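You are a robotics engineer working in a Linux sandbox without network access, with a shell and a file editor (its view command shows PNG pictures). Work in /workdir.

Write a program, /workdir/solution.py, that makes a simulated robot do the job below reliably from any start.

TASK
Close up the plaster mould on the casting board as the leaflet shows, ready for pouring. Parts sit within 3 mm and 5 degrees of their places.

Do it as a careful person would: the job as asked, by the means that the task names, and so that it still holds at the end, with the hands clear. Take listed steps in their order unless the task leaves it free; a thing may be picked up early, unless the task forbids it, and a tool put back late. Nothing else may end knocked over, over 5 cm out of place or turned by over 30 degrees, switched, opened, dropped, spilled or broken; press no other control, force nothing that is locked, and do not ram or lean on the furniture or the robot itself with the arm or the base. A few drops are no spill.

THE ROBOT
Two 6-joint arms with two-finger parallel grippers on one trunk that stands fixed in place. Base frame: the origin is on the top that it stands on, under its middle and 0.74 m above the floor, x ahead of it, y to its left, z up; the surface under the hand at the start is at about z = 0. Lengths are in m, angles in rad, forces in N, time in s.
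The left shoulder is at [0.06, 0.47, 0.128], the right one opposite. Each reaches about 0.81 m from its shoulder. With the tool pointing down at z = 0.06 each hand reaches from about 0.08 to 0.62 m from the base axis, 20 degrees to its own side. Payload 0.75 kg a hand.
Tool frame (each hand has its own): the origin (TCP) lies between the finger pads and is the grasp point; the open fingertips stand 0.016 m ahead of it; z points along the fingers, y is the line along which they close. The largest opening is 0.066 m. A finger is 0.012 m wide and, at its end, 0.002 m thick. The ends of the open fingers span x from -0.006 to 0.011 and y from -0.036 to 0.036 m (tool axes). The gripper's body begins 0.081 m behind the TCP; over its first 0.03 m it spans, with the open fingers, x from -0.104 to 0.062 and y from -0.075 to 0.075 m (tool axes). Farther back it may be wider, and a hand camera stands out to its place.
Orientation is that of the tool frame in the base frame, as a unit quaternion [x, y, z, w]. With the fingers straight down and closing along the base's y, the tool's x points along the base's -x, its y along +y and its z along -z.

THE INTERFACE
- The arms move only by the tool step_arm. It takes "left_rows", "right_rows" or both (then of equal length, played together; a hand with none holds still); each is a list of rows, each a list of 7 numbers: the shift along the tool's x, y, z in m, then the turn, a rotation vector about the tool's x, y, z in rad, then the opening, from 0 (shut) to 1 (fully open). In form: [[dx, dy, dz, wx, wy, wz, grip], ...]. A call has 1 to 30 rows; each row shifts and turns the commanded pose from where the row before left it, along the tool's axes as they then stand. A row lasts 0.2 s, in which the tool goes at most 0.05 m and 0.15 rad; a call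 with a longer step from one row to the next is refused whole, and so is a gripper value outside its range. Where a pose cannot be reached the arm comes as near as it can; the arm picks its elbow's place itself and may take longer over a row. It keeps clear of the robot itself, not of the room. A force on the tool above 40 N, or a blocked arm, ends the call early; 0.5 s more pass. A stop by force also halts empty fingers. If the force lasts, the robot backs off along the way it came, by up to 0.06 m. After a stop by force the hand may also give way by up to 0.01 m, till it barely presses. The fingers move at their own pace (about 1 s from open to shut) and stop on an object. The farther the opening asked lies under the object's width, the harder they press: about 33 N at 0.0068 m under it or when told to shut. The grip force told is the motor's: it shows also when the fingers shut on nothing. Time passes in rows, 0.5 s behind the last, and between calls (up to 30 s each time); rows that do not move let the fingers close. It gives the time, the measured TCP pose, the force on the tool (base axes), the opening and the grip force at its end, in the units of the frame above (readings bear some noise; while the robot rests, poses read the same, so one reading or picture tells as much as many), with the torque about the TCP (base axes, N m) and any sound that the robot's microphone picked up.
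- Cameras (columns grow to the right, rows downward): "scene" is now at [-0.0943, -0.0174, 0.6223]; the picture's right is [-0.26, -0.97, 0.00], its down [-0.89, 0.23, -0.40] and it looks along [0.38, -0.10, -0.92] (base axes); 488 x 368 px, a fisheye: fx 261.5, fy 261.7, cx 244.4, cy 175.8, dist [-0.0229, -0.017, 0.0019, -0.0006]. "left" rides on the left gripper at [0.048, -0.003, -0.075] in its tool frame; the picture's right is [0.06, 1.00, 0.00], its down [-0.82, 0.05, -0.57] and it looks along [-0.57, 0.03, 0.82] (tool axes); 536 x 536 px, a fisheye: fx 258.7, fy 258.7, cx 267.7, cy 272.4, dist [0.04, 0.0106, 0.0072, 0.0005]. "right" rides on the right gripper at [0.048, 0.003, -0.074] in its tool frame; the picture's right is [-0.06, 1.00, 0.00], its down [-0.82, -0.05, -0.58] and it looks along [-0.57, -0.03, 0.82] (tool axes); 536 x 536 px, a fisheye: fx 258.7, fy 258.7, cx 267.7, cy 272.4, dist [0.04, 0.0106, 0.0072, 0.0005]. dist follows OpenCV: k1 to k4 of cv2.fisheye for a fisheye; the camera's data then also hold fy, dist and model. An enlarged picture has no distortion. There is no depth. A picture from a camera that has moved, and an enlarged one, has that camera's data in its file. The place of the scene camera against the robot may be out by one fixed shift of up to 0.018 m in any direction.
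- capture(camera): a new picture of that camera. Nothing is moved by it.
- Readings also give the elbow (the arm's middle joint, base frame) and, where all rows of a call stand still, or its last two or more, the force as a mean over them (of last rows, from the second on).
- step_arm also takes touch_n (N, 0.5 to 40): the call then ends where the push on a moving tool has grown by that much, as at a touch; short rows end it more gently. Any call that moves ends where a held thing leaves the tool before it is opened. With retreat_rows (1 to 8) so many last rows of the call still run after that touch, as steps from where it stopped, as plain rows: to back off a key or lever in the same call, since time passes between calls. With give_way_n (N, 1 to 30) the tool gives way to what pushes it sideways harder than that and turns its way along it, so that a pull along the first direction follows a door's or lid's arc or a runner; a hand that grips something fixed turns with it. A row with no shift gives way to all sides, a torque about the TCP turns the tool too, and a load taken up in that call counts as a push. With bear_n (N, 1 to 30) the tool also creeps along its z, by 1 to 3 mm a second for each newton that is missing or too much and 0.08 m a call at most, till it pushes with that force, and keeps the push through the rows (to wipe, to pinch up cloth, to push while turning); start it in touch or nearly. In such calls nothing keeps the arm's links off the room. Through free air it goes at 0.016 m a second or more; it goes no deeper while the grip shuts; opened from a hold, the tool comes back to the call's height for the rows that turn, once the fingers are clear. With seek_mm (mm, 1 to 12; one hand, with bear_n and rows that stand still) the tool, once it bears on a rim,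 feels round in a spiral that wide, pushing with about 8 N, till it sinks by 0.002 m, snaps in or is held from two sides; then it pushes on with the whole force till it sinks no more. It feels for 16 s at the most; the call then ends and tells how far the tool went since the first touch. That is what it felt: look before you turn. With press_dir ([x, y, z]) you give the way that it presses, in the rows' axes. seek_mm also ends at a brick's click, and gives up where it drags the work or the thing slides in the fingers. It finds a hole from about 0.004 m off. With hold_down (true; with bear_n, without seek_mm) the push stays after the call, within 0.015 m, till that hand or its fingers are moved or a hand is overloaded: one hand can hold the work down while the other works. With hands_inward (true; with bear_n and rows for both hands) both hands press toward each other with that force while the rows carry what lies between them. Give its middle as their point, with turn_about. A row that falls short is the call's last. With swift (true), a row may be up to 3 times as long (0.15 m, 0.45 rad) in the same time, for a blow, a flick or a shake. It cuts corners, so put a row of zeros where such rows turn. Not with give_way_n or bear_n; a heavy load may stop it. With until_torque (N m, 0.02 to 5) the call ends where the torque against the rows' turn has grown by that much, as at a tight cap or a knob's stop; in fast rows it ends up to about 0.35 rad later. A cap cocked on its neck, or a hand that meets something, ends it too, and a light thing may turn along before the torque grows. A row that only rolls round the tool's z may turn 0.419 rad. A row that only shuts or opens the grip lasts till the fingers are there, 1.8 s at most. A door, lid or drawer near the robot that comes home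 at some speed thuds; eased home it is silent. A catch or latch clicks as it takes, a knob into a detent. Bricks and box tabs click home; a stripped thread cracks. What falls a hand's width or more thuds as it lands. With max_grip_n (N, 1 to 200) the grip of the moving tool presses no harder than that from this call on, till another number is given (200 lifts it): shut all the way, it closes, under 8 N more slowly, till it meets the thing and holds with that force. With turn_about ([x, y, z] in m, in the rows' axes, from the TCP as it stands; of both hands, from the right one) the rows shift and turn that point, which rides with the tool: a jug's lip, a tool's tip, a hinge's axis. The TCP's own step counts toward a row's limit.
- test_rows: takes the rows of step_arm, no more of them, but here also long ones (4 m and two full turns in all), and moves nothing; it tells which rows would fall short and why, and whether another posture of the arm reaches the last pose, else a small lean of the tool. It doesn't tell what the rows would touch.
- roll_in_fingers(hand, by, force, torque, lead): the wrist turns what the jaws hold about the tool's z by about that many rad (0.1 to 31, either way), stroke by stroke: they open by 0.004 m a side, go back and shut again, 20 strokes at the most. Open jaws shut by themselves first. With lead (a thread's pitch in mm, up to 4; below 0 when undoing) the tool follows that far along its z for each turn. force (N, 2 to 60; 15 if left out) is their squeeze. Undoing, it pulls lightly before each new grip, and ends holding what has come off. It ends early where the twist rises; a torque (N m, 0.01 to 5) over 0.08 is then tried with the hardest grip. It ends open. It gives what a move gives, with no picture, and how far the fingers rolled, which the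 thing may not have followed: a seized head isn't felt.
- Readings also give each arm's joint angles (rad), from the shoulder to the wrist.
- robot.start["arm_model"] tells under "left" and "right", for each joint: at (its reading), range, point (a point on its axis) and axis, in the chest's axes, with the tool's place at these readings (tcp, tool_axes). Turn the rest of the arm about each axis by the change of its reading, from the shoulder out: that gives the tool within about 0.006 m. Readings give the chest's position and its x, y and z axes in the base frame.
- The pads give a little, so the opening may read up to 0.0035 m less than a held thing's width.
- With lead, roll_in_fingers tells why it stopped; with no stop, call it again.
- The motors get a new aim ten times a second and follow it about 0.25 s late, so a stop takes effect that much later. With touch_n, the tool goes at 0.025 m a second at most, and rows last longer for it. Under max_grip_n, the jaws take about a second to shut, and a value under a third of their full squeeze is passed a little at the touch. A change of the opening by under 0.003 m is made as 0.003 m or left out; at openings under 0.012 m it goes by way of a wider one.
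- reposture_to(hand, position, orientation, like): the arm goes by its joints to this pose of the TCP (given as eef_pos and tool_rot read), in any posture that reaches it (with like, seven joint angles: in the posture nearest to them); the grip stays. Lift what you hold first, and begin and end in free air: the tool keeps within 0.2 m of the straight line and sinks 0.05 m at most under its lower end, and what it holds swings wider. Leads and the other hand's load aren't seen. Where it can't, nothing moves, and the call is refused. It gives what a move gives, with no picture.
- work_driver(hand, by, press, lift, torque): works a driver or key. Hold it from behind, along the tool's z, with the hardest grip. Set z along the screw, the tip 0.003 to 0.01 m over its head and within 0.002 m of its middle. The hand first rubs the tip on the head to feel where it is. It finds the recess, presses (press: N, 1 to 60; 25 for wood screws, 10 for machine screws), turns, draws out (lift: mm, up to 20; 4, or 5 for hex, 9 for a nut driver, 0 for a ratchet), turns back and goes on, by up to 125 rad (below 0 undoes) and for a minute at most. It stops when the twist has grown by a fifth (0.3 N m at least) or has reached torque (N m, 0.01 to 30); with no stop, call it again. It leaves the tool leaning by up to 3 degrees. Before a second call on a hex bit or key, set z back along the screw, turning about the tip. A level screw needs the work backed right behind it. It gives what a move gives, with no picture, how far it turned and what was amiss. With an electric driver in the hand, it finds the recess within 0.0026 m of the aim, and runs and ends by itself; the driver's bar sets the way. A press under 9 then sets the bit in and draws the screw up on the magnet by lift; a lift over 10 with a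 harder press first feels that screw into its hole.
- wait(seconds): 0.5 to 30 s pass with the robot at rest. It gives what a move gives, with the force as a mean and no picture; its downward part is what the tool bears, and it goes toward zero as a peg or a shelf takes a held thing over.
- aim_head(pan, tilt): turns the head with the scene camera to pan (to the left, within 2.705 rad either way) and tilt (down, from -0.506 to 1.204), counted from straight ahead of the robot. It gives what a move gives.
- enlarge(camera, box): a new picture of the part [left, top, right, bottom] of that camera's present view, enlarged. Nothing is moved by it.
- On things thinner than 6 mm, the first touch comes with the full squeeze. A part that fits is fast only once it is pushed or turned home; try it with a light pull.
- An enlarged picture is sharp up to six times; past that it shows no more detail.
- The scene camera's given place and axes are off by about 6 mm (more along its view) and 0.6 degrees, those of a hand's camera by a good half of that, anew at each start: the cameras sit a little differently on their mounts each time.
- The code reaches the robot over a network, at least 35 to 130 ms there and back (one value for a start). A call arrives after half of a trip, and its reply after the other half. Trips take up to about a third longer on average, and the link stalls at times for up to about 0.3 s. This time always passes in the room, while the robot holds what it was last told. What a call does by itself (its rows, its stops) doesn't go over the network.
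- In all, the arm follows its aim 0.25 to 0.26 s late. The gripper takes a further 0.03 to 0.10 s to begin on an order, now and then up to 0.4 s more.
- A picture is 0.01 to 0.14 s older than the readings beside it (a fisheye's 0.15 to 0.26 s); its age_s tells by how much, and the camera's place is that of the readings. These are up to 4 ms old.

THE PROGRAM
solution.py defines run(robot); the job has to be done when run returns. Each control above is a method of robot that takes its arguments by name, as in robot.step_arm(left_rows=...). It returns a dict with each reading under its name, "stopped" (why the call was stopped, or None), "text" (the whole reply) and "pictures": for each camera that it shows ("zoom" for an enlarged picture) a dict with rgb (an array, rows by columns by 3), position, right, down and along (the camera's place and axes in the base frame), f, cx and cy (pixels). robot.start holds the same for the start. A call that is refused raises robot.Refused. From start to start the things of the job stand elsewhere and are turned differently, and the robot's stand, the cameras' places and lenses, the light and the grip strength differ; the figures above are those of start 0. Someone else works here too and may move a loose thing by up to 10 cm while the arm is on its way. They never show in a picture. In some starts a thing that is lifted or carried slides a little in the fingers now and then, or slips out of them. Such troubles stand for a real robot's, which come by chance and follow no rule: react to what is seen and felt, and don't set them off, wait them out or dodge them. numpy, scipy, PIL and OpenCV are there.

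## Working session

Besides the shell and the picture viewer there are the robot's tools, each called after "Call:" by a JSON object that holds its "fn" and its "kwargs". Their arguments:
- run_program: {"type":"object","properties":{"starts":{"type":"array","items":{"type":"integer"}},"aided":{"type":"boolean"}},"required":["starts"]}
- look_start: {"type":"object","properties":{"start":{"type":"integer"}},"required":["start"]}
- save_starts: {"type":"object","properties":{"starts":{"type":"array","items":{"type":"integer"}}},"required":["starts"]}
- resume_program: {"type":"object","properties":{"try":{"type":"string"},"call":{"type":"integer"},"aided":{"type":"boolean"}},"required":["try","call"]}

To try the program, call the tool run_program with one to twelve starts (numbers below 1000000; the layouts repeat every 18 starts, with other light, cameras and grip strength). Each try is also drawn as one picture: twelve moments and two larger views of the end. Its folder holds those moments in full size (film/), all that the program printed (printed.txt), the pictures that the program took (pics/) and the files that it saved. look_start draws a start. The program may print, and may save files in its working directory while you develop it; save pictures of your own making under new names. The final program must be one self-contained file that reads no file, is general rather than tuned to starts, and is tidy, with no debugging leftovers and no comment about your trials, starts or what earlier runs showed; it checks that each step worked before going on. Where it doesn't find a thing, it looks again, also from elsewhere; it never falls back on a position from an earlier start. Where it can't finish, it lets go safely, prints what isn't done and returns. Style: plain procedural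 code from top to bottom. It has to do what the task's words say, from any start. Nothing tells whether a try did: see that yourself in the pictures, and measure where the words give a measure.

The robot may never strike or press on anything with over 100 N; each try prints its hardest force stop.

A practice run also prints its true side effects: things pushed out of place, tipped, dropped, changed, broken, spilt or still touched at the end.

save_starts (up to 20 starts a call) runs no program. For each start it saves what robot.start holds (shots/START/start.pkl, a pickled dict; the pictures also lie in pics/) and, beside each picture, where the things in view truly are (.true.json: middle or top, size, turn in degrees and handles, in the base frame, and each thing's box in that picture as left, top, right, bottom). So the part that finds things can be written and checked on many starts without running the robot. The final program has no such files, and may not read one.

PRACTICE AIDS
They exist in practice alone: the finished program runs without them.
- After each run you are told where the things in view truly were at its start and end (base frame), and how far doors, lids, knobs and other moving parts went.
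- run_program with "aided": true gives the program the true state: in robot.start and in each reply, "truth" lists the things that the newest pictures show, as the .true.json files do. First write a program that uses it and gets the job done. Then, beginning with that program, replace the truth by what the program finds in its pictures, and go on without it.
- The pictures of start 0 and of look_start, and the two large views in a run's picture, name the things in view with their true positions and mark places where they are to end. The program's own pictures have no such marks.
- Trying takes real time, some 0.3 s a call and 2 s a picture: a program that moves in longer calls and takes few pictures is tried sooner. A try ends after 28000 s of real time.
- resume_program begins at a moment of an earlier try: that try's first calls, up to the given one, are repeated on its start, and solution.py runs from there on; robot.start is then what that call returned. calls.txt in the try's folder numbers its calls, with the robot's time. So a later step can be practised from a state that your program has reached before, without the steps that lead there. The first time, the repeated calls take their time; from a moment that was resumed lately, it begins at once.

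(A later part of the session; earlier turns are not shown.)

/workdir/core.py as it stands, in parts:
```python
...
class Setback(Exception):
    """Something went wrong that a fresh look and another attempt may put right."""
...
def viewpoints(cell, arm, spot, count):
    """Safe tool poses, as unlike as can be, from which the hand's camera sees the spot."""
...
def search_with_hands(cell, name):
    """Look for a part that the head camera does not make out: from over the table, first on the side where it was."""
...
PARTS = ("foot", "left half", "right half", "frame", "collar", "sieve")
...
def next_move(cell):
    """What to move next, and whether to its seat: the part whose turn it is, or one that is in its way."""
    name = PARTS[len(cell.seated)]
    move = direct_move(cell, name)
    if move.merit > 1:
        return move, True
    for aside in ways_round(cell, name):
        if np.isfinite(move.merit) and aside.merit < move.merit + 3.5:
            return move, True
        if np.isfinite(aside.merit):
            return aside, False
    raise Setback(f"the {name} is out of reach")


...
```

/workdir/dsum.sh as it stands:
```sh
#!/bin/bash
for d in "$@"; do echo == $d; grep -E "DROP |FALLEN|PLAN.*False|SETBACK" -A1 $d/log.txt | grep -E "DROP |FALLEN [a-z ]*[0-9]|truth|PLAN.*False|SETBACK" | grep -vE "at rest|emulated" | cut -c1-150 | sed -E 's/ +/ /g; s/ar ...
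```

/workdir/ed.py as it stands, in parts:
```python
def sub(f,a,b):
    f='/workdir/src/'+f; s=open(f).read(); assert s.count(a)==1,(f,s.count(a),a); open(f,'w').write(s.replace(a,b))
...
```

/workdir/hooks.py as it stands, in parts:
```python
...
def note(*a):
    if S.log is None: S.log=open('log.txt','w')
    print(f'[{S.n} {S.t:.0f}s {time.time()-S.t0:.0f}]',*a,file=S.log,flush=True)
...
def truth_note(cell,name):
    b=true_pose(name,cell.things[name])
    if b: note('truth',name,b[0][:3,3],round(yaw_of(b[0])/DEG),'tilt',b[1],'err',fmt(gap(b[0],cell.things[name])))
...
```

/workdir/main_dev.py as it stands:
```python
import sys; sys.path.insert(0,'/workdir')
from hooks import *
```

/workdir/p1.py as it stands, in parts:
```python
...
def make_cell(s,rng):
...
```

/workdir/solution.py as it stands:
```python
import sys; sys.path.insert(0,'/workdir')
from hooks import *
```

```bash
cd /workdir && grep -l "FALLEN .* None" runs/03*/log.txt; python3 - <<'EOF'
from ed import *
sub('90_run.py','''    name = PARTS[len(cell.seated)]
    if name not in cell.things:
        search_with_hands(cell, name)
    if name not in cell.things:
''','''    for name in PARTS[len(cell.seated):]:
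        if name not in cell.things:
            search_with_hands(cell, name)
    name = PARTS[len(cell.seated)]
    if name not in cell.things:
''')
EOF
./build.sh; python3 - <<'EOF'
from p1 import *
c=make_cell(0,np.random.default_rng(0))
for spot in ([.6,-.6,0],[2,0,0],[-.3,0,0],[0,.12,0],[.26,.27,0],[.06,.27,0],[.4,.45,0]):
    print(spot,viewpoints(c,c.arms[0],np.array(spot,float),2).shape)
print(viewpoints(c,c.arms[0],np.array([.1,.1,5.]),2).shape)
EOF
cat > blind.py <<'EOF'
# practice only: hides parts from the head camera and blocks putting down elsewhere
from hooks import *
import core
D=SimpleNamespace(blind=('collar','right half'),stuck={'sieve'})
_ft=core.find_things
def find_things(cell,whole,names):
    _ft(cell,whole,names)
    if whole.camera=='scene' and not hasattr(D,'done'):
        for n in D.blind:
            if n in cell.things and n not in cell.seated and n not in getattr(D,'found',()): del cell.things[n]
    elif whole.camera!='scene':
        note('DROP handsearch',names,[n in cell.things for n in names]); D.found=(*getattr(D,'found',()),*[n for n in names if n in cell.things])
        for n in names:
            if n in cell.things: truth_note(cell,n)
core.find_things=find_things
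_take=core.take
def take(cell,move):
    _take(cell,move)
    if move.name in D.stuck: D.stuck.remove(move.name); move.arm.fumbles=2; raise Setback('emulated trouble')
core.take=take
EOF
printf "import sys; sys.path.insert(0,'/workdir')\nfrom blind import *\n" > solution.py
```

```text
[0.6, -0.6, 0] (2, 4, 4)
[2, 0, 0] (0, 4, 4)
[-0.3, 0, 0] (2, 4, 4)
[0, 0.12, 0] (2, 4, 4)
[0.26, 0.27, 0] (2, 4, 4)
[0.06, 0.27, 0] (2, 4, 4)
[0.4, 0.45, 0] (2, 4, 4)
(0, 4, 4)
```

Call:
{"fn": "run_program", "kwargs": {"starts": [216,217], "aided": true}}

```text
start 216: the program ran to its end; ended at 697 s after 609 calls; force stops 0; side effects: none; picture: runs/040_start216/film.png
truly, at the start (base frame, m): plaster foot piece middle [0.154, 0.163, 0.011], turned 132.0 degrees; mould half middle [0.184, -0.339, 0.039], turned 102.0 degrees; mould half middle [0.11, 0.252, 0.039], turned -103.0 degrees; red keeper frame middle [0.078, -0.211, 0.007], turned 10.0 degrees; pouring collar middle [0.013, 0.167, 0.013], turned -171.0 degrees; green cup sieve middle [0.219, 0.402, 0.017], turned -70.0 degrees; slip-cast beaker middle [0.52, 0.49, 0.048], turned -90.0 degrees; plaster mould leaflet middle [0.423, 0.098, 0.133], turned -87.0 degrees
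truly, at the end (base frame, m): mould half middle [0.14, -0.021, 0.051], turned -89.0 degrees; mould half middle [0.14, 0.022, 0.051], turned 91.0 degrees; red keeper frame middle [0.141, 0.001, 0.059], turned -89.0 degrees; pouring collar middle [0.14, 0.0, 0.097], turned -171.0 degrees; green cup sieve middle [0.14, 0.0, 0.119], turned -40.0 degrees; slip-cast beaker middle [0.52, 0.49, 0.048], turned -90.0 degrees; plaster mould leaflet middle [0.423, 0.098, 0.133], turned -87.0 degrees
Setback: emulated trouble.
The mould is closed up.

start 217: the program ran to its end; ended at 777 s after 668 calls; force stops 0; side effects: none; picture: runs/040_start217/film.png
truly, at the start (base frame, m): plaster foot piece middle [0.049, 0.153, 0.011], turned -12.0 degrees; mould half middle [0.231, -0.241, 0.039], turned 61.0 degrees; mould half middle [0.18, 0.331, 0.039], turned 32.0 degrees; red keeper frame middle [0.045, -0.306, 0.007], turned 170.0 degrees; pouring collar middle [0.055, 0.339, 0.013], turned -64.0 degrees; green cup sieve middle [0.162, 0.162, 0.017], turned 33.0 degrees; plaster mould leaflet middle [0.382, 0.079, 0.133], turned -89.0 degrees; slip-cast beaker middle [0.52, 0.49, 0.048], turned -90.0 degrees
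truly, at the end (base frame, m): mould half middle [0.14, -0.02, 0.051], turned -90.0 degrees; mould half middle [0.139, 0.022, 0.051], turned 90.0 degrees; red keeper frame middle [0.139, 0.002, 0.059], turned 90.0 degrees; pouring collar middle [0.14, 0.001, 0.097], turned -19.0 degrees; green cup sieve middle [0.14, 0.0, 0.119], turned 91.0 degrees; slip-cast beaker middle [0.52, 0.49, 0.048], turned -90.0 degrees; plaster mould leaflet middle [0.382, 0.079, 0.133], turned -89.0 degrees
Setback: emulated trouble.
The mould is closed up.
```

```bash
cd /workdir && ./dsum.sh runs/040_* | cut -c1-130; for d in runs/040_*; do grep -E "\] sits" $d/log.txt | sed -E 's/.*sits //' | tr '\n' '|' | cut -c1-900; echo; done
```

```text
== runs/040_start216
[110 157s 73] DROP handsearch ['right half'] [True]
[110 157s 73] truth right half [0.1147 0.2725 0. ] -103 tilt 0 err [ 0.1 16. 0. 0. 0. 0.2]
[117 176s 79] DROP handsearch ['collar'] [True]
[117 176s 79] truth collar [0.013 0.167 0. ] -171 tilt 0 err [ -0.6 16.8 0. 0. 0. 171. ]
[174 242s 107] PLAN left half False left 7.26 [ 29.5 4.3 76.3 -9.4 -9.4 -89.6] [0.139 0.33 ] [0. 0. 1.]
== runs/040_start217
[116 160s 78] DROP handsearch ['right half'] [False]
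[122 174s 84] DROP handsearch ['right half'] [False]
[128 179s 90] DROP handsearch ['right half'] [False]
[135 194s 97] DROP handsearch ['right half'] [False]
[141 211s 102] DROP handsearch ['right half'] [True]
[141 211s 102] truth right half [ 0.2208 -0.2594 0. ] 61 tilt 0 err [-11.6 5.5 0. 0. 0. 0.8]
[148 225s 107] DROP handsearch ['collar'] [True]
[148 225s 107] truth collar [0.055 0.339 0. ] -64 tilt 0 err [-16.1 3.5 0. 0. 0. 64. ]
[362 449s 195] PLAN frame False right 5.38 [ -6.4 -49.6 18. 0. -28. -0. ] [ 0.1 -0.27] [0. 0. 1.]
[478 567s 243] PLAN collar False left 3.36 [ -6.3 -23.7 28.5 36.4 -9.8 146.1] [0.1 0.3] [0. 0. 1.]
foot 0.4 0.2 -0.5 0.4|left half -0.5 0.5 -0.5 0.7|left half -0.5 0.5 -0.5 0.7|right half -1.0 -1.9 -0.7 1.1|left half -0.3 1.9 -0.9 0.2|right half -1.0 -1.9 -0.7 1.1|frame 0.8 1.0 -0.4 1.2|collar -0.2 0.7 -0.6 0.1|sieve -0.1 0.2 -1.0 0.1|foot 0.1 0.1 -0.8 0.5|left half 0.4 0.6 -0.2 0.7|right half 0.3 0.3 -0.3 1.0|frame 0.5 0.7 -0.1 0.8|collar -0.2 0.7 -0.6 0.1|sieve -0.1 0.2 -1.0 0.1|

foot -0.2 -0.6 -0.1 0.5|left half -0.2 0.3 -0.2 0.8|left half -0.2 0.3 -0.2 0.8|right half 0.0 0.1 -0.0 0.4|left half -0.6 0.0 0.9 0.8|right half 0.0 0.1 -0.0 0.4|left half -0.6 0.0 0.9 0.8|right half 0.0 0.1 -0.0 0.4|frame -1.4 2.2 -0.2 0.7|collar -0.2 1.1 -0.4 0.0|sieve -0.3 0.1 -1.2 0.3|foot -0.3 -0.8 -0.2 0.3|left half -0.2 0.7 0.2 0.5|right half -0.5 1.8 0.0 0.7|frame -1.0 1.8 0.1 0.6|collar -0.2 1.1 -0.4 0.0|sieve -0.3 0.1 -1.2 0.3|
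```

```bash
cd /workdir && cp -r src src_c7 && cp final.py solution.py && grep -nE "note\(|DEV|open\(|truth|pickle|spy|checkpoint|restored|trace\(|fmt\(|show\(" solution.py; python3 -c "import solution" && sed -n '/the job$/,$p' solution.py
```

```text
# ---------------------------------------------------------------- the job

MOST_ROUNDS, MOST_SETBACKS = 50, 16


def clear_the_view(cell):
    """Take both hands out to their own sides, the outer one first."""
    for arm in sorted(cell.arms, key=lambda arm: -arm.side * tool_of(arm)[1, 3]):
        here = tool_of(arm)
        go_straight(cell, arm, joined(here[:3, :3], (min(here[0, 3], 0.29), here[1, 3], max(here[2, 3], 0.25))), 0.02)
        park(cell, arm)


def free_the_hand(cell, arm):
    """Whatever state the hand is in: put down what it holds, and park it."""
    if arm.parked:
        return
    take_readings(arm, cell.robot.wait(seconds=1.0))
    if arm.held and arm.width < SHUT:
        print(f"The {arm.held} is not in the fingers.")
        if norm((cell.things[arm.held] - cell.things["board"])[:2, 3]) < 0.08:
            del cell.seated[-1:]        # what it fell on has to be inspected again
        cell.lost[arm.held], arm.held, arm.grip = cell.things[arm.held], None, None
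    if arm.held:
        arm.fumbles += 1
        if arm.fumbles > 2:
            put_straight_down(cell, arm)
        else:
            lift(cell, arm)
            put_on_table(cell, arm, resting_place(cell, arm))
    elif np.minimum(*clearances(cell, arm, tool_of(arm)[None], arm.width)) < 0.012:
        go_straight(cell, arm, backed(tool_of(arm), STAND_OFF), 0.006)
    park(cell, arm)


def survey(cell):
    """Bring the places of all loose things up to date."""
    if "board" not in cell.things:
        clear_the_view(cell)
        find_board(cell)
        find_leaflet(cell)
    while 1 < len(cell.seated) < 4 and not all(sits_right(cell, name, MM) for name in cell.seated[1:]):
        cell.seated.pop()
    whole, names = overview(cell), (*PARTS[len(cell.seated):], "beaker")
    for name in names:
        if name in cell.things and (name in cell.lost or not still_there(cell, whole, name)):
            cell.lost[name] = cell.things.pop(name)
    find_things(cell, whole, names)
    halves = [name for name in ("left half", "right half") if name in cell.things and name not in cell.seated]
    cell.things.update(zip(halves, sorted((cell.things[name] for name in halves), key=lambda T: -T[1, 3])))


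def advance(cell):
    """Do the next thing that the job needs."""
    for arm in cell.arms:
        if not arm.measured:
            measure_arm(cell, arm)
            cell.things["stand"] = pose(arm.errors[:3])
            return
    for name in PARTS[len(cell.seated):]:
        if name not in cell.things:
            search_with_hands(cell, name)
    name = PARTS[len(cell.seated)]
    if name not in cell.things:
        raise Setback(f"the {name} is not to be seen")
    middle = middle_of(name, cell.things[name])
    if over_board(cell, middle):
        arm = min(cell.arms, key=lambda arm: norm(middle - arm.shoulder))
        if inspect(cell, arm, name):
            return cell.seated.append(name)
        park(cell, arm)
    move, to_seat = next_move(cell)
    take(cell, move)
    if not to_seat:
        return put_on_table(cell, move.arm, move.place)
    put_in_seat(cell, move.arm, move.place)
    if not inspect(cell, move.arm, name):
        raise Setback(f"the {name} does not sit right")
    cell.seated.append(name)


def free_the_hands(cell):
    if "board" in cell.things:
        for arm in cell.arms:
            free_the_hand(cell, arm)


def attempt(cell, *steps):
    """Do these steps till one goes wrong; tells whether all went well. A hold that went wrong is shunned later."""
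    try:
        for step in steps:
            step(cell)
    except (Setback, cell.robot.Refused) as trouble:
        print(f"Setback: {trouble}.")
        cell.mishaps.append(tool_of(min(cell.arms, key=lambda arm: arm.parked)))
        return False
    return True


def run(robot):
    arms = [make_arm(robot.start, "left", 1), make_arm(robot.start, "right", -1)]
    cell = SimpleNamespace(robot=robot, arms=arms, head_error=np.eye(4), things={"stand": np.eye(4)}, lost={},
                           seated=[], mishaps=[])
    for _ in range(MOST_ROUNDS):
        if len(cell.seated) == len(PARTS) or len(cell.mishaps) >= MOST_SETBACKS:
            break
        attempt(cell, free_the_hands, survey, advance)
    for _ in range(4):
        if attempt(cell, free_the_hands):
            break
    missing = [name for name in PARTS if name not in cell.seated or not sits_right(cell, name, MM)]
    print(f"Not done: {', '.join(missing)} not in place." if missing else "The mould is closed up.")
```

Call:
{"fn": "run_program", "kwargs": {"starts": [1000,1001,1002,1003,1004,1005,1006,1007,1008]}}

```text
start 1000: the program ran to its end; ended at 728 s after 584 calls; force stops 0; side effects: none; picture: runs/041_start1000/film.png
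truly, at the start (base frame, m): plaster foot piece middle [0.274, 0.454, 0.011], turned -73.0 degrees; mould half middle [0.209, -0.274, 0.039], turned -131.0 degrees; mould half middle [0.113, 0.207, 0.039], turned -117.0 degrees; red keeper frame middle [0.041, -0.247, 0.007], turned -109.0 degrees; pouring collar middle [0.269, 0.328, 0.013], turned -128.0 degrees; green cup sieve middle [0.178, 0.299, 0.017], turned 161.0 degrees; slip-cast beaker middle [0.52, 0.49, 0.048], turned -90.0 degrees; plaster mould leaflet middle [0.419, -0.044, 0.133], turned -87.0 degrees
truly, at the end (base frame, m): plaster foot piece middle [0.14, 0.0, 0.023], turned -28.0 degrees; mould half middle [0.141, -0.021, 0.051], turned -90.0 degrees; mould half middle [0.141, 0.021, 0.051], turned 90.0 degrees; red keeper frame middle [0.141, 0.0, 0.059], turned 90.0 degrees; pouring collar middle [0.14, -0.001, 0.097], turned -128.0 degrees; green cup sieve middle [0.141, -0.001, 0.119], turned 159.0 degrees; slip-cast beaker middle [0.52, 0.49, 0.048], turned -90.0 degrees
Setback: the foot is not where it was.
The mould is closed up.

start 1001: the program ran to its end; ended at 613 s after 526 calls; force stops 0; side effects: none; picture: runs/041_start1001/film.png
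truly, at the start (base frame, m): plaster foot piece middle [0.149, 0.246, 0.011], turned -82.0 degrees; mould half middle [0.228, -0.234, 0.039], turned -107.0 degrees; mould half middle [0.306, 0.285, 0.039], turned 73.0 degrees; red keeper frame middle [0.034, -0.228, 0.007], turned -126.0 degrees; pouring collar middle [0.057, 0.182, 0.013], turned -25.0 degrees; green cup sieve middle [0.087, 0.338, 0.017], turned -167.0 degrees; plaster mould leaflet middle [0.415, -0.076, 0.133], turned -90.0 degrees; slip-cast beaker middle [0.52, 0.49, 0.048], turned -90.0 degrees
truly, at the end (base frame, m): mould half middle [0.14, -0.022, 0.051], turned -90.0 degrees; mould half middle [0.14, 0.02, 0.051], turned 90.0 degrees; red keeper frame middle [0.14, 0.0, 0.059], turned 90.0 degrees; pouring collar middle [0.14, 0.0, 0.097], turned -24.0 degrees; green cup sieve middle [0.14, -0.001, 0.119], turned -107.0 degrees; slip-cast beaker middle [0.52, 0.49, 0.048], turned -90.0 degrees; plaster mould leaflet middle [0.415, -0.076, 0.133], turned -90.0 degrees
The mould is closed up.

start 1002: the program ran to its end; ended at 666 s after 601 calls; force stops 0; side effects: none; picture: runs/041_start1002/film.png
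truly, at the start (base frame, m): plaster foot piece middle [0.126, 0.163, 0.011], turned -97.0 degrees; mould half middle [0.163, -0.313, 0.039], turned 18.0 degrees; mould half middle [0.003, 0.121, 0.039], turned 138.0 degrees; red keeper frame middle [0.022, -0.269, 0.007], turned -49.0 degrees; pouring collar middle [0.06, 0.276, 0.013], turned 81.0 degrees; green cup sieve middle [0.147, 0.327, 0.017], turned 102.0 degrees; slip-cast beaker middle [0.52, 0.44, 0.048], turned -90.0 degrees; plaster mould leaflet middle [0.414, -0.159, 0.133], turned -96.0 degrees
truly, at the end (base frame, m): mould half middle [0.14, -0.071, 0.051], turned -90.0 degrees; mould half middle [0.14, -0.029, 0.051], turned 90.0 degrees; red keeper frame middle [0.14, -0.049, 0.059], turned -89.0 degrees; pouring collar middle [0.14, -0.05, 0.097], turned 96.0 degrees; green cup sieve middle [0.14, -0.051, 0.119], turned 143.0 degrees; slip-cast beaker middle [0.52, 0.44, 0.048], turned -90.0 degrees; plaster mould leaflet middle [0.414, -0.159, 0.133], turned -96.0 degrees
The mould is closed up.

start 1003: the program ran to its end; ended at 708 s after 566 calls; force stops 0; side effects: none; picture: runs/041_start1003/film.png
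truly, at the start (base frame, m): plaster foot piece middle [0.247, 0.051, 0.011], turned 78.0 degrees; mould half middle [0.243, -0.158, 0.039], turned 32.0 degrees; mould half middle [0.248, 0.229, 0.039], turned 151.0 degrees; red keeper frame middle [0.07, -0.251, 0.007], turned 82.0 degrees; pouring collar middle [0.018, 0.151, 0.013], turned 69.0 degrees; green cup sieve middle [0.314, 0.382, 0.017], turned 97.0 degrees; slip-cast beaker middle [0.52, 0.49, 0.048], turned -90.0 degrees; plaster mould leaflet middle [0.402, 0.005, 0.133], turned -89.0 degrees
truly, at the end (base frame, m): mould half middle [0.14, -0.021, 0.051], turned -90.0 degrees; mould half middle [0.14, 0.021, 0.051], turned 90.0 degrees; red keeper frame middle [0.14, 0.0, 0.059], turned -89.0 degrees; pouring collar middle [0.14, 0.0, 0.097], turned 70.0 degrees; green cup sieve middle [0.141, -0.001, 0.119], turned 95.0 degrees; slip-cast beaker middle [0.52, 0.49, 0.048], turned -90.0 degrees
Setback: the right arm was stopped: stopped in row 9 (right hand): the held thing left the tool; the commanded pose is now the measured one.
The frame is not in the fingers.
The mould is closed up.

start 1004: the program ran to its end; ended at 639 s after 528 calls; force stops 0; side effects: none; picture: runs/041_start1004/film.png
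truly, at the start (base frame, m): plaster foot piece middle [0.086, 0.169, 0.011], turned -46.0 degrees; mould half middle [0.213, -0.264, 0.039], turned -11.0 degrees; mould half middle [0.189, 0.172, 0.039], turned -110.0 degrees; red keeper frame middle [0.073, -0.237, 0.007], turned 73.0 degrees; pouring collar middle [0.197, 0.44, 0.013], turned 109.0 degrees; green cup sieve middle [0.127, 0.29, 0.017], turned -9.0 degrees; slip-cast beaker middle [0.52, 0.49, 0.048], turned -90.0 degrees; plaster mould leaflet middle [0.432, 0.08, 0.133], turned -104.0 degrees
truly, at the end (base frame, m): mould half middle [0.14, -0.022, 0.051], turned -90.0 degrees; mould half middle [0.14, 0.02, 0.051], turned 90.0 degrees; red keeper frame middle [0.139, -0.002, 0.059], turned 90.0 degrees; pouring collar middle [0.14, 0.0, 0.097], turned 125.0 degrees; green cup sieve middle [0.139, -0.001, 0.119], turned 15.0 degrees; slip-cast beaker middle [0.52, 0.49, 0.048], turned -90.0 degrees
Setback: the left half is not where it was.
The mould is closed up.

start 1005: the program ran to its end; ended at 636 s after 521 calls; force stops 0; side effects: none; picture: runs/041_start1005/film.png
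truly, at the start (base frame, m): plaster foot piece middle [0.099, 0.335, 0.011], turned 27.0 degrees; mould half middle [0.211, -0.187, 0.039], turned -28.0 degrees; mould half middle [0.234, 0.142, 0.039], turned -126.0 degrees; red keeper frame middle [0.064, -0.229, 0.007], turned 83.0 degrees; pouring collar middle [0.04, 0.135, 0.013], turned 70.0 degrees; green cup sieve middle [0.321, 0.339, 0.017], turned -118.0 degrees; slip-cast beaker middle [0.52, 0.49, 0.048], turned -90.0 degrees; plaster mould leaflet middle [0.42, -0.06, 0.133], turned -90.0 degrees
truly, at the end (base frame, m): mould half middle [0.14, -0.021, 0.051], turned -90.0 degrees; mould half middle [0.14, 0.021, 0.051], turned 90.0 degrees; red keeper frame middle [0.14, 0.0, 0.059], turned -90.0 degrees; pouring collar middle [0.139, 0.0, 0.097], turned 69.0 degrees; green cup sieve middle [0.139, -0.001, 0.119], turned -118.0 degrees; slip-cast beaker middle [0.52, 0.49, 0.048], turned -90.0 degrees
The mould is closed up.

start 1006: the program ran to its end; ended at 708 s after 589 calls; force stops 0; side effects: none; picture: runs/041_start1006/film.png
truly, at the start (base frame, m): plaster foot piece middle [0.005, 0.136, 0.011], turned -103.0 degrees; mould half middle [0.156, -0.289, 0.039], turned -83.0 degrees; mould half middle [0.155, 0.24, 0.039], turned 22.0 degrees; red keeper frame middle [0.015, -0.193, 0.007], turned 99.0 degrees; pouring collar middle [0.064, 0.254, 0.013], turned -4.0 degrees; green cup sieve middle [0.312, 0.334, 0.017], turned 85.0 degrees; plaster mould leaflet middle [0.435, 0.02, 0.133], turned -102.0 degrees; slip-cast beaker middle [0.52, 0.49, 0.048], turned -90.0 degrees
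truly, at the end (base frame, m): mould half middle [0.14, -0.02, 0.051], turned -89.0 degrees; mould half middle [0.14, 0.022, 0.051], turned 91.0 degrees; red keeper frame middle [0.14, 0.001, 0.059], turned 91.0 degrees; pouring collar middle [0.14, 0.0, 0.097], turned -5.0 degrees; green cup sieve middle [0.14, -0.001, 0.119], turned 85.0 degrees; slip-cast beaker middle [0.52, 0.49, 0.048], turned -90.0 degrees
Setback: the foot does not lie as it seemed to.
The mould is closed up.

start 1007: the program ran to its end; ended at 677 s after 531 calls; force stops 0; side effects: none; picture: runs/041_start1007/film.png
truly, at the start (base frame, m): plaster foot piece middle [0.004, 0.128, 0.011], turned -83.0 degrees; mould half middle [0.275, -0.266, 0.039], turned 122.0 degrees; mould half middle [0.128, 0.179, 0.039], turned -84.0 degrees; red keeper frame middle [0.049, -0.205, 0.007], turned 161.0 degrees; pouring collar middle [0.238, 0.158, 0.013], turned -29.0 degrees; green cup sieve middle [0.1, 0.312, 0.017], turned -61.0 degrees; slip-cast beaker middle [0.52, 0.49, 0.048], turned -90.0 degrees; plaster mould leaflet middle [0.401, 0.065, 0.133], turned -90.0 degrees
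truly, at the end (base frame, m): mould half middle [0.14, -0.021, 0.051], turned -90.0 degrees; mould half middle [0.14, 0.021, 0.051], turned 90.0 degrees; red keeper frame middle [0.141, 0.0, 0.059], turned 90.0 degrees; pouring collar middle [0.14, -0.001, 0.097], turned -73.0 degrees; green cup sieve middle [0.14, -0.001, 0.119], turned 17.0 degrees; slip-cast beaker middle [0.52, 0.49, 0.048], turned -90.0 degrees
The mould is closed up.

start 1008: the program ran to its end; ended at 653 s after 534 calls; force stops 0; side effects: none; picture: runs/041_start1008/film.png
truly, at the start (base frame, m): plaster foot piece middle [0.154, 0.163, 0.011], turned 132.0 degrees; mould half middle [0.184, -0.339, 0.039], turned 102.0 degrees; mould half middle [0.11, 0.252, 0.039], turned -103.0 degrees; red keeper frame middle [0.078, -0.211, 0.007], turned 10.0 degrees; pouring collar middle [0.013, 0.167, 0.013], turned -171.0 degrees; green cup sieve middle [0.219, 0.402, 0.017], turned -70.0 degrees; slip-cast beaker middle [0.52, 0.49, 0.048], turned -90.0 degrees; plaster mould leaflet middle [0.423, 0.098, 0.133], turned -87.0 degrees
truly, at the end (base frame, m): mould half middle [0.141, -0.021, 0.051], turned -90.0 degrees; mould half middle [0.141, 0.021, 0.051], turned 90.0 degrees; red keeper frame middle [0.141, 0.0, 0.059], turned -90.0 degrees; pouring collar middle [0.14, 0.0, 0.097], turned -171.0 degrees; green cup sieve middle [0.14, 0.0, 0.119], turned -69.0 degrees; slip-cast beaker middle [0.52, 0.49, 0.048], turned -90.0 degrees; plaster mould leaflet middle [0.423, 0.098, 0.133], turned -87.0 degrees
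The mould is closed up.
```

View /workdir/runs/041_start1003/film.png

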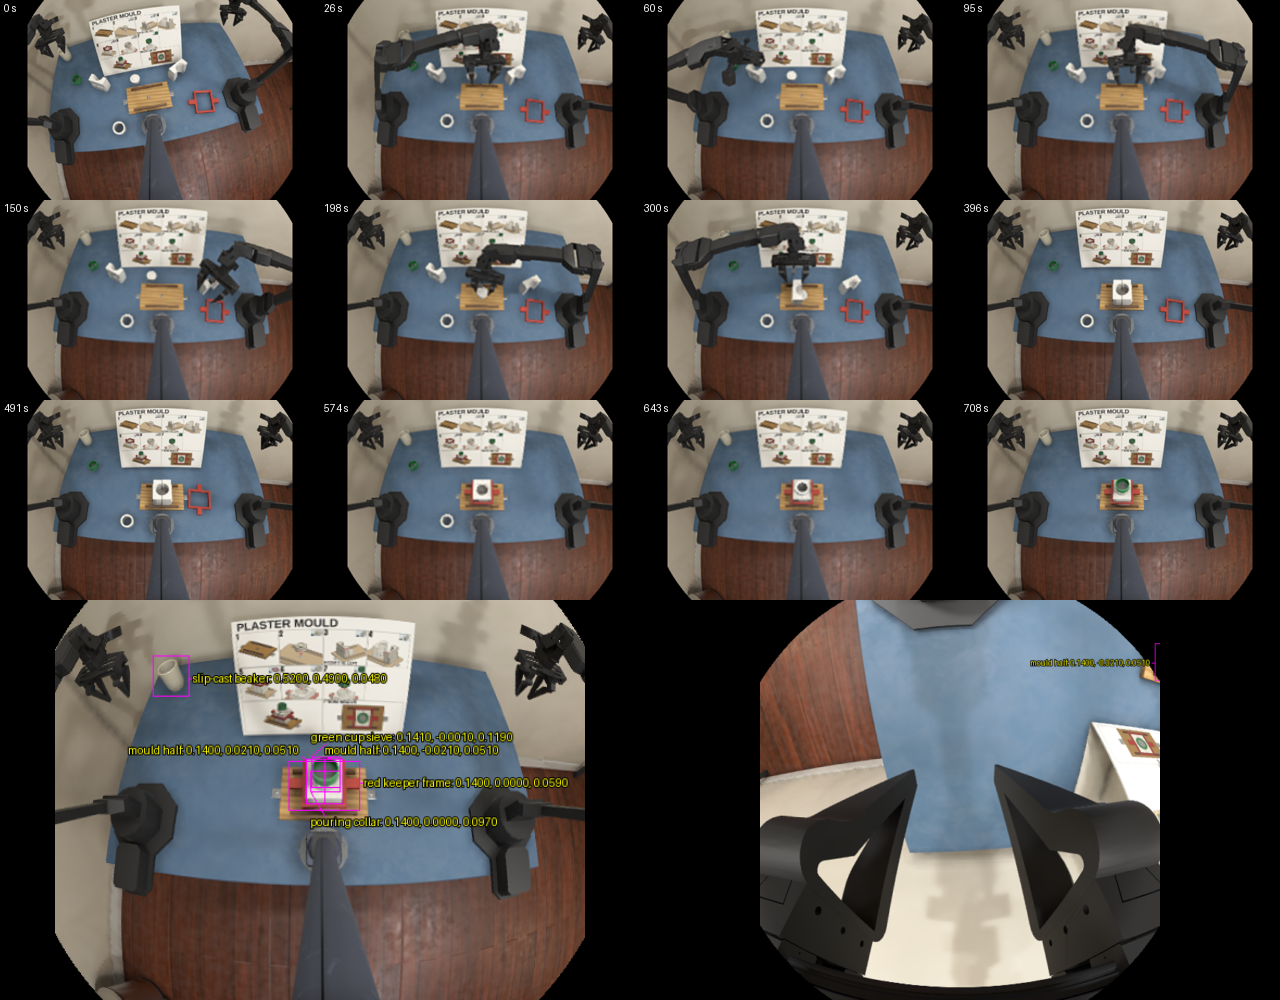

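```bash
cd /workdir && cmp solution.py final.py && echo same && wc -l solution.py && python3 lint.py; ls runs | tail -15; cat res.sh
```

```text
same
1670 solution.py
unused top ['run']
shadows in upright {'y', 'x'}
shadows in block {'y', 'x'}
shadows in off_box {'y', 'x'}
shadows in off_board {'y', 'x'}
shadows in off_half {'y', 'x'}
shadows in off_frame {'y', 'x'}
shadows in off_foot {'y', 'x'}
shadows in off_collar {'y', 'x'}
shadows in off_sieve {'y', 'x'}
shadows in off_beaker {'y', 'x'}
shadows in off_leaflet {'y', 'x'}
shadows in off_stand {'y', 'x'}
shadows in off_keep_out {'y', 'x'}
shadows in board_edges {'y', 'x'}
shadows in half_edges {'y'}
shadows in off_fingers {'y', 'x'}
shadows in finger_shape {'y', 'x'}
shadows in fingertip_shape {'y'}
shadows in hand_balls {'y', 'x'}
shadows in ramp {'x'}
shadows in outline {'y', 'x'}
shadows in joints_for {'y', 'x'}
shadows in search_with_hands {'x'}
shadows in make_holds {'y', 'x'}
shadows in sits_right {'y', 'x'}
shadows in off {'y', 'x'}
unused fields []
1670 lines
039_start212
039_start213
039_start214
039_start215
040_start216
040_start217
041_start1000
041_start1001
041_start1002
041_start1003
041_start1004
041_start1005
041_start1006
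041_start1007
041_start1008
#!/bin/bash
# res.sh CHECKPOINT [patch python]: make solution.py resume from a checkpoint
cat /workdir/main_dev.py > /workdir/solution.py
echo "S.resume='/workdir/$1'" >> /workdir/solution.py
[ -n "$2" ] && printf '%s\n' "$2" >> /workdir/solution.py
true
```

Call:
{"fn": "run_program", "kwargs": {"starts": [1009,1010,1011,1012,1013,1014,1015,1016,1017], "aided": false}}

```text
start 1009: the program ran to its end; ended at 681 s after 576 calls; force stops 0; side effects: none; picture: runs/042_start1009/film.png
truly, at the start (base frame, m): plaster foot piece middle [0.05, 0.153, 0.011], turned -12.0 degrees; mould half middle [0.231, -0.241, 0.039], turned 61.0 degrees; mould half middle [0.18, 0.331, 0.039], turned 32.0 degrees; red keeper frame middle [0.045, -0.306, 0.007], turned 170.0 degrees; pouring collar middle [0.055, 0.339, 0.013], turned -64.0 degrees; green cup sieve middle [0.162, 0.162, 0.017], turned 33.0 degrees; plaster mould leaflet middle [0.382, 0.079, 0.133], turned -89.0 degrees; slip-cast beaker middle [0.52, 0.49, 0.048], turned -90.0 degrees
truly, at the end (base frame, m): mould half middle [0.14, -0.022, 0.051], turned -90.0 degrees; mould half middle [0.14, 0.021, 0.051], turned 90.0 degrees; red keeper frame middle [0.139, -0.001, 0.059], turned 90.0 degrees; pouring collar middle [0.139, 0.0, 0.097], turned -18.0 degrees; green cup sieve middle [0.139, 0.0, 0.119], turned 61.0 degrees; slip-cast beaker middle [0.52, 0.49, 0.048], turned -90.0 degrees; plaster mould leaflet middle [0.382, 0.079, 0.133], turned -89.0 degrees
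The mould is closed up.

start 1010: the program ran to its end; ended at 586 s after 490 calls; force stops 0; side effects: none; picture: runs/042_start1010/film.png
truly, at the start (base frame, m): plaster foot piece middle [0.248, -0.128, 0.011], turned 100.0 degrees; mould half middle [0.296, -0.292, 0.039], turned 110.0 degrees; mould half middle [0.248, 0.037, 0.039], turned 12.0 degrees; red keeper frame middle [0.114, -0.268, 0.007], turned 49.0 degrees; pouring collar middle [0.143, 0.208, 0.013], turned 15.0 degrees; green cup sieve middle [0.247, 0.193, 0.017], turned -176.0 degrees; plaster mould leaflet middle [0.417, 0.115, 0.133], turned -95.0 degrees; slip-cast beaker middle [0.52, 0.49, 0.048], turned -90.0 degrees
truly, at the end (base frame, m): plaster foot piece middle [0.14, 0.0, 0.023], turned 6.0 degrees; mould half middle [0.14, -0.021, 0.051], turned -90.0 degrees; mould half middle [0.14, 0.021, 0.051], turned 90.0 degrees; red keeper frame middle [0.14, 0.0, 0.059], turned -91.0 degrees; pouring collar middle [0.14, 0.0, 0.097], turned 11.0 degrees; green cup sieve middle [0.141, -0.001, 0.119], turned -109.0 degrees; slip-cast beaker middle [0.52, 0.49, 0.048], turned -90.0 degrees; plaster mould leaflet middle [0.417, 0.115, 0.133], turned -95.0 degrees
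Setback: the foot is not where it was.
The mould is closed up.

start 1011: the program ran to its end; ended at 591 s after 485 calls; force stops 0; side effects: none; picture: runs/042_start1011/film.png
truly, at the start (base frame, m): plaster foot piece middle [0.317, 0.235, 0.011], turned 93.0 degrees; mould half middle [0.153, -0.34, 0.039], turned 151.0 degrees; mould half middle [0.247, 0.032, 0.039], turned -1.0 degrees; red keeper frame middle [0.043, -0.212, 0.007], turned -169.0 degrees; pouring collar middle [0.129, 0.317, 0.013], turned 58.0 degrees; green cup sieve middle [0.013, 0.264, 0.017], turned 61.0 degrees; slip-cast beaker middle [0.52, 0.49, 0.048], turned -90.0 degrees; plaster mould leaflet middle [0.399, -0.052, 0.133], turned -93.0 degrees
truly, at the end (base frame, m): mould half middle [0.14, -0.02, 0.051], turned -90.0 degrees; mould half middle [0.141, 0.022, 0.051], turned 90.0 degrees; red keeper frame middle [0.141, 0.001, 0.059], turned 90.0 degrees; pouring collar middle [0.14, 0.001, 0.097], turned 119.0 degrees; green cup sieve middle [0.139, 0.001, 0.119], turned 98.0 degrees; slip-cast beaker middle [0.52, 0.49, 0.048], turned -90.0 degrees
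The mould is closed up.

start 1012: the program ran to its end; ended at 614 s after 511 calls; force stops 0; side effects: none; picture: runs/042_start1012/film.png
truly, at the start (base frame, m): plaster foot piece middle [0.282, 0.087, 0.011], turned -97.0 degrees; mould half middle [0.249, -0.194, 0.039], turned 7.0 degrees; mould half middle [0.24, 0.248, 0.039], turned 104.0 degrees; red keeper frame middle [0.068, -0.295, 0.007], turned 146.0 degrees; pouring collar middle [0.105, 0.23, 0.013], turned 78.0 degrees; green cup sieve middle [0.256, 0.004, 0.017], turned 96.0 degrees; slip-cast beaker middle [0.52, 0.49, 0.048], turned -90.0 degrees
truly, at the end (base frame, m): mould half middle [0.139, -0.021, 0.051], turned -90.0 degrees; mould half middle [0.139, 0.021, 0.051], turned 90.0 degrees; red keeper frame middle [0.139, 0.0, 0.059], turned 90.0 degrees; pouring collar middle [0.139, 0.0, 0.097], turned 77.0 degrees; green cup sieve middle [0.138, -0.001, 0.119], turned 51.0 degrees; slip-cast beaker middle [0.52, 0.49, 0.048], turned -90.0 degrees
The mould is closed up.

start 1013: the program ran to its end; ended at 685 s after 552 calls; force stops 0; side effects: none; picture: runs/042_start1013/film.png
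truly, at the start (base frame, m): plaster foot piece middle [0.033, 0.19, 0.011], turned -9.0 degrees; mould half middle [0.216, -0.142, 0.039], turned -64.0 degrees; mould half middle [0.278, 0.366, 0.039], turned 64.0 degrees; red keeper frame middle [0.058, -0.264, 0.007], turned 110.0 degrees; pouring collar middle [0.071, 0.307, 0.013], turned -72.0 degrees; green cup sieve middle [0.181, 0.318, 0.017], turned -103.0 degrees; slip-cast beaker middle [0.52, 0.49, 0.048], turned -90.0 degrees
truly, at the end (base frame, m): mould half middle [0.14, -0.021, 0.051], turned -90.0 degrees; mould half middle [0.14, 0.021, 0.051], turned 90.0 degrees; red keeper frame middle [0.14, 0.0, 0.059], turned 90.0 degrees; pouring collar middle [0.139, 0.0, 0.097], turned -41.0 degrees; green cup sieve middle [0.14, 0.0, 0.119], turned -84.0 degrees; slip-cast beaker middle [0.52, 0.49, 0.048], turned -90.0 degrees
Setback: the left arm was stopped: out of reach.
The mould is closed up.

start 1014: the program ran to its end; ended at 624 s after 525 calls; force stops 0; side effects: none; picture: runs/042_start1014/film.png
truly, at the start (base frame, m): plaster foot piece middle [0.261, 0.097, 0.011], turned 90.0 degrees; mould half middle [0.266, -0.166, 0.039], turned -6.0 degrees; mould half middle [0.114, 0.278, 0.039], turned -10.0 degrees; red keeper frame middle [0.13, -0.293, 0.007], turned -28.0 degrees; pouring collar middle [0.08, 0.175, 0.013], turned 111.0 degrees; green cup sieve middle [0.366, 0.311, 0.017], turned -110.0 degrees; slip-cast beaker middle [0.52, 0.49, 0.048], turned -90.0 degrees; plaster mould leaflet middle [0.429, -0.058, 0.133], turned -85.0 degrees
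truly, at the end (base frame, m): mould half middle [0.14, -0.02, 0.051], turned -90.0 degrees; mould half middle [0.14, 0.022, 0.051], turned 90.0 degrees; red keeper frame middle [0.14, 0.002, 0.059], turned -90.0 degrees; pouring collar middle [0.141, 0.001, 0.097], turned 111.0 degrees; green cup sieve middle [0.141, 0.001, 0.119], turned -110.0 degrees; slip-cast beaker middle [0.52, 0.49, 0.048], turned -90.0 degrees
The mould is closed up.

start 1015: the program ran to its end; ended at 704 s after 565 calls; force stops 0; side effects: none; picture: runs/042_start1015/film.png
truly, at the start (base frame, m): plaster foot piece middle [0.067, 0.189, 0.011], turned -106.0 degrees; mould half middle [0.23, -0.157, 0.039], turned 13.0 degrees; mould half middle [0.244, 0.141, 0.039], turned -155.0 degrees; red keeper frame middle [0.062, -0.256, 0.007], turned 159.0 degrees; pouring collar middle [0.047, 0.293, 0.013], turned 21.0 degrees; green cup sieve middle [0.212, 0.305, 0.017], turned 21.0 degrees; plaster mould leaflet middle [0.404, -0.115, 0.133], turned -89.0 degrees; slip-cast beaker middle [0.52, 0.49, 0.048], turned -90.0 degrees
truly, at the end (base frame, m): mould half middle [0.141, -0.022, 0.051], turned -90.0 degrees; mould half middle [0.141, 0.02, 0.051], turned 90.0 degrees; red keeper frame middle [0.141, -0.001, 0.059], turned 90.0 degrees; pouring collar middle [0.141, 0.0, 0.097], turned 38.0 degrees; green cup sieve middle [0.141, 0.0, 0.119], turned 28.0 degrees; slip-cast beaker middle [0.52, 0.49, 0.048], turned -90.0 degrees; plaster mould leaflet middle [0.404, -0.115, 0.133], turned -89.0 degrees
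Setback: the sieve does not sit right.
The mould is closed up.

start 1016: the program ran to its end; ended at 672 s after 533 calls; force stops 0; side effects: none; picture: runs/042_start1016/film.png
truly, at the start (base frame, m): plaster foot piece middle [0.004, 0.121, 0.011], turned 142.0 degrees; mould half middle [0.171, -0.186, 0.039], turned 125.0 degrees; mould half middle [0.312, 0.409, 0.039], turned -7.0 degrees; red keeper frame middle [0.0, -0.136, 0.007], turned 90.0 degrees; pouring collar middle [0.099, 0.318, 0.013], turned 31.0 degrees; green cup sieve middle [0.121, 0.196, 0.017], turned -76.0 degrees; plaster mould leaflet middle [0.385, 0.088, 0.133], turned -85.0 degrees; slip-cast beaker middle [0.52, 0.49, 0.048], turned -90.0 degrees
truly, at the end (base frame, m): mould half middle [0.14, -0.021, 0.051], turned -90.0 degrees; mould half middle [0.14, 0.021, 0.051], turned 90.0 degrees; red keeper frame middle [0.14, -0.001, 0.059], turned 90.0 degrees; pouring collar middle [0.14, 0.0, 0.097], turned 115.0 degrees; green cup sieve middle [0.14, 0.0, 0.119], turned -30.0 degrees; slip-cast beaker middle [0.52, 0.49, 0.048], turned -90.0 degrees; plaster mould leaflet middle [0.385, 0.088, 0.133], turned -85.0 degrees
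The mould is closed up.

start 1017: the program ran to its end; ended at 566 s after 483 calls; force stops 0; side effects: none; picture: runs/042_start1017/film.png
truly, at the start (base frame, m): plaster foot piece middle [0.026, 0.107, 0.011], turned 165.0 degrees; mould half middle [0.221, -0.331, 0.039], turned -173.0 degrees; mould half middle [0.24, 0.137, 0.039], turned -142.0 degrees; red keeper frame middle [0.038, -0.3, 0.007], turned -159.0 degrees; pouring collar middle [0.197, 0.265, 0.013], turned 174.0 degrees; green cup sieve middle [0.08, 0.293, 0.017], turned -8.0 degrees; slip-cast beaker middle [0.52, 0.49, 0.048], turned -90.0 degrees; plaster mould leaflet middle [0.424, 0.051, 0.133], turned -89.0 degrees
truly, at the end (base frame, m): mould half middle [0.14, -0.021, 0.051], turned -90.0 degrees; mould half middle [0.14, 0.021, 0.051], turned 90.0 degrees; red keeper frame middle [0.141, 0.0, 0.059], turned 90.0 degrees; pouring collar middle [0.14, -0.001, 0.097], turned 171.0 degrees; green cup sieve middle [0.14, -0.001, 0.119], turned 36.0 degrees; slip-cast beaker middle [0.52, 0.49, 0.048], turned -90.0 degrees
The mould is closed up.
```

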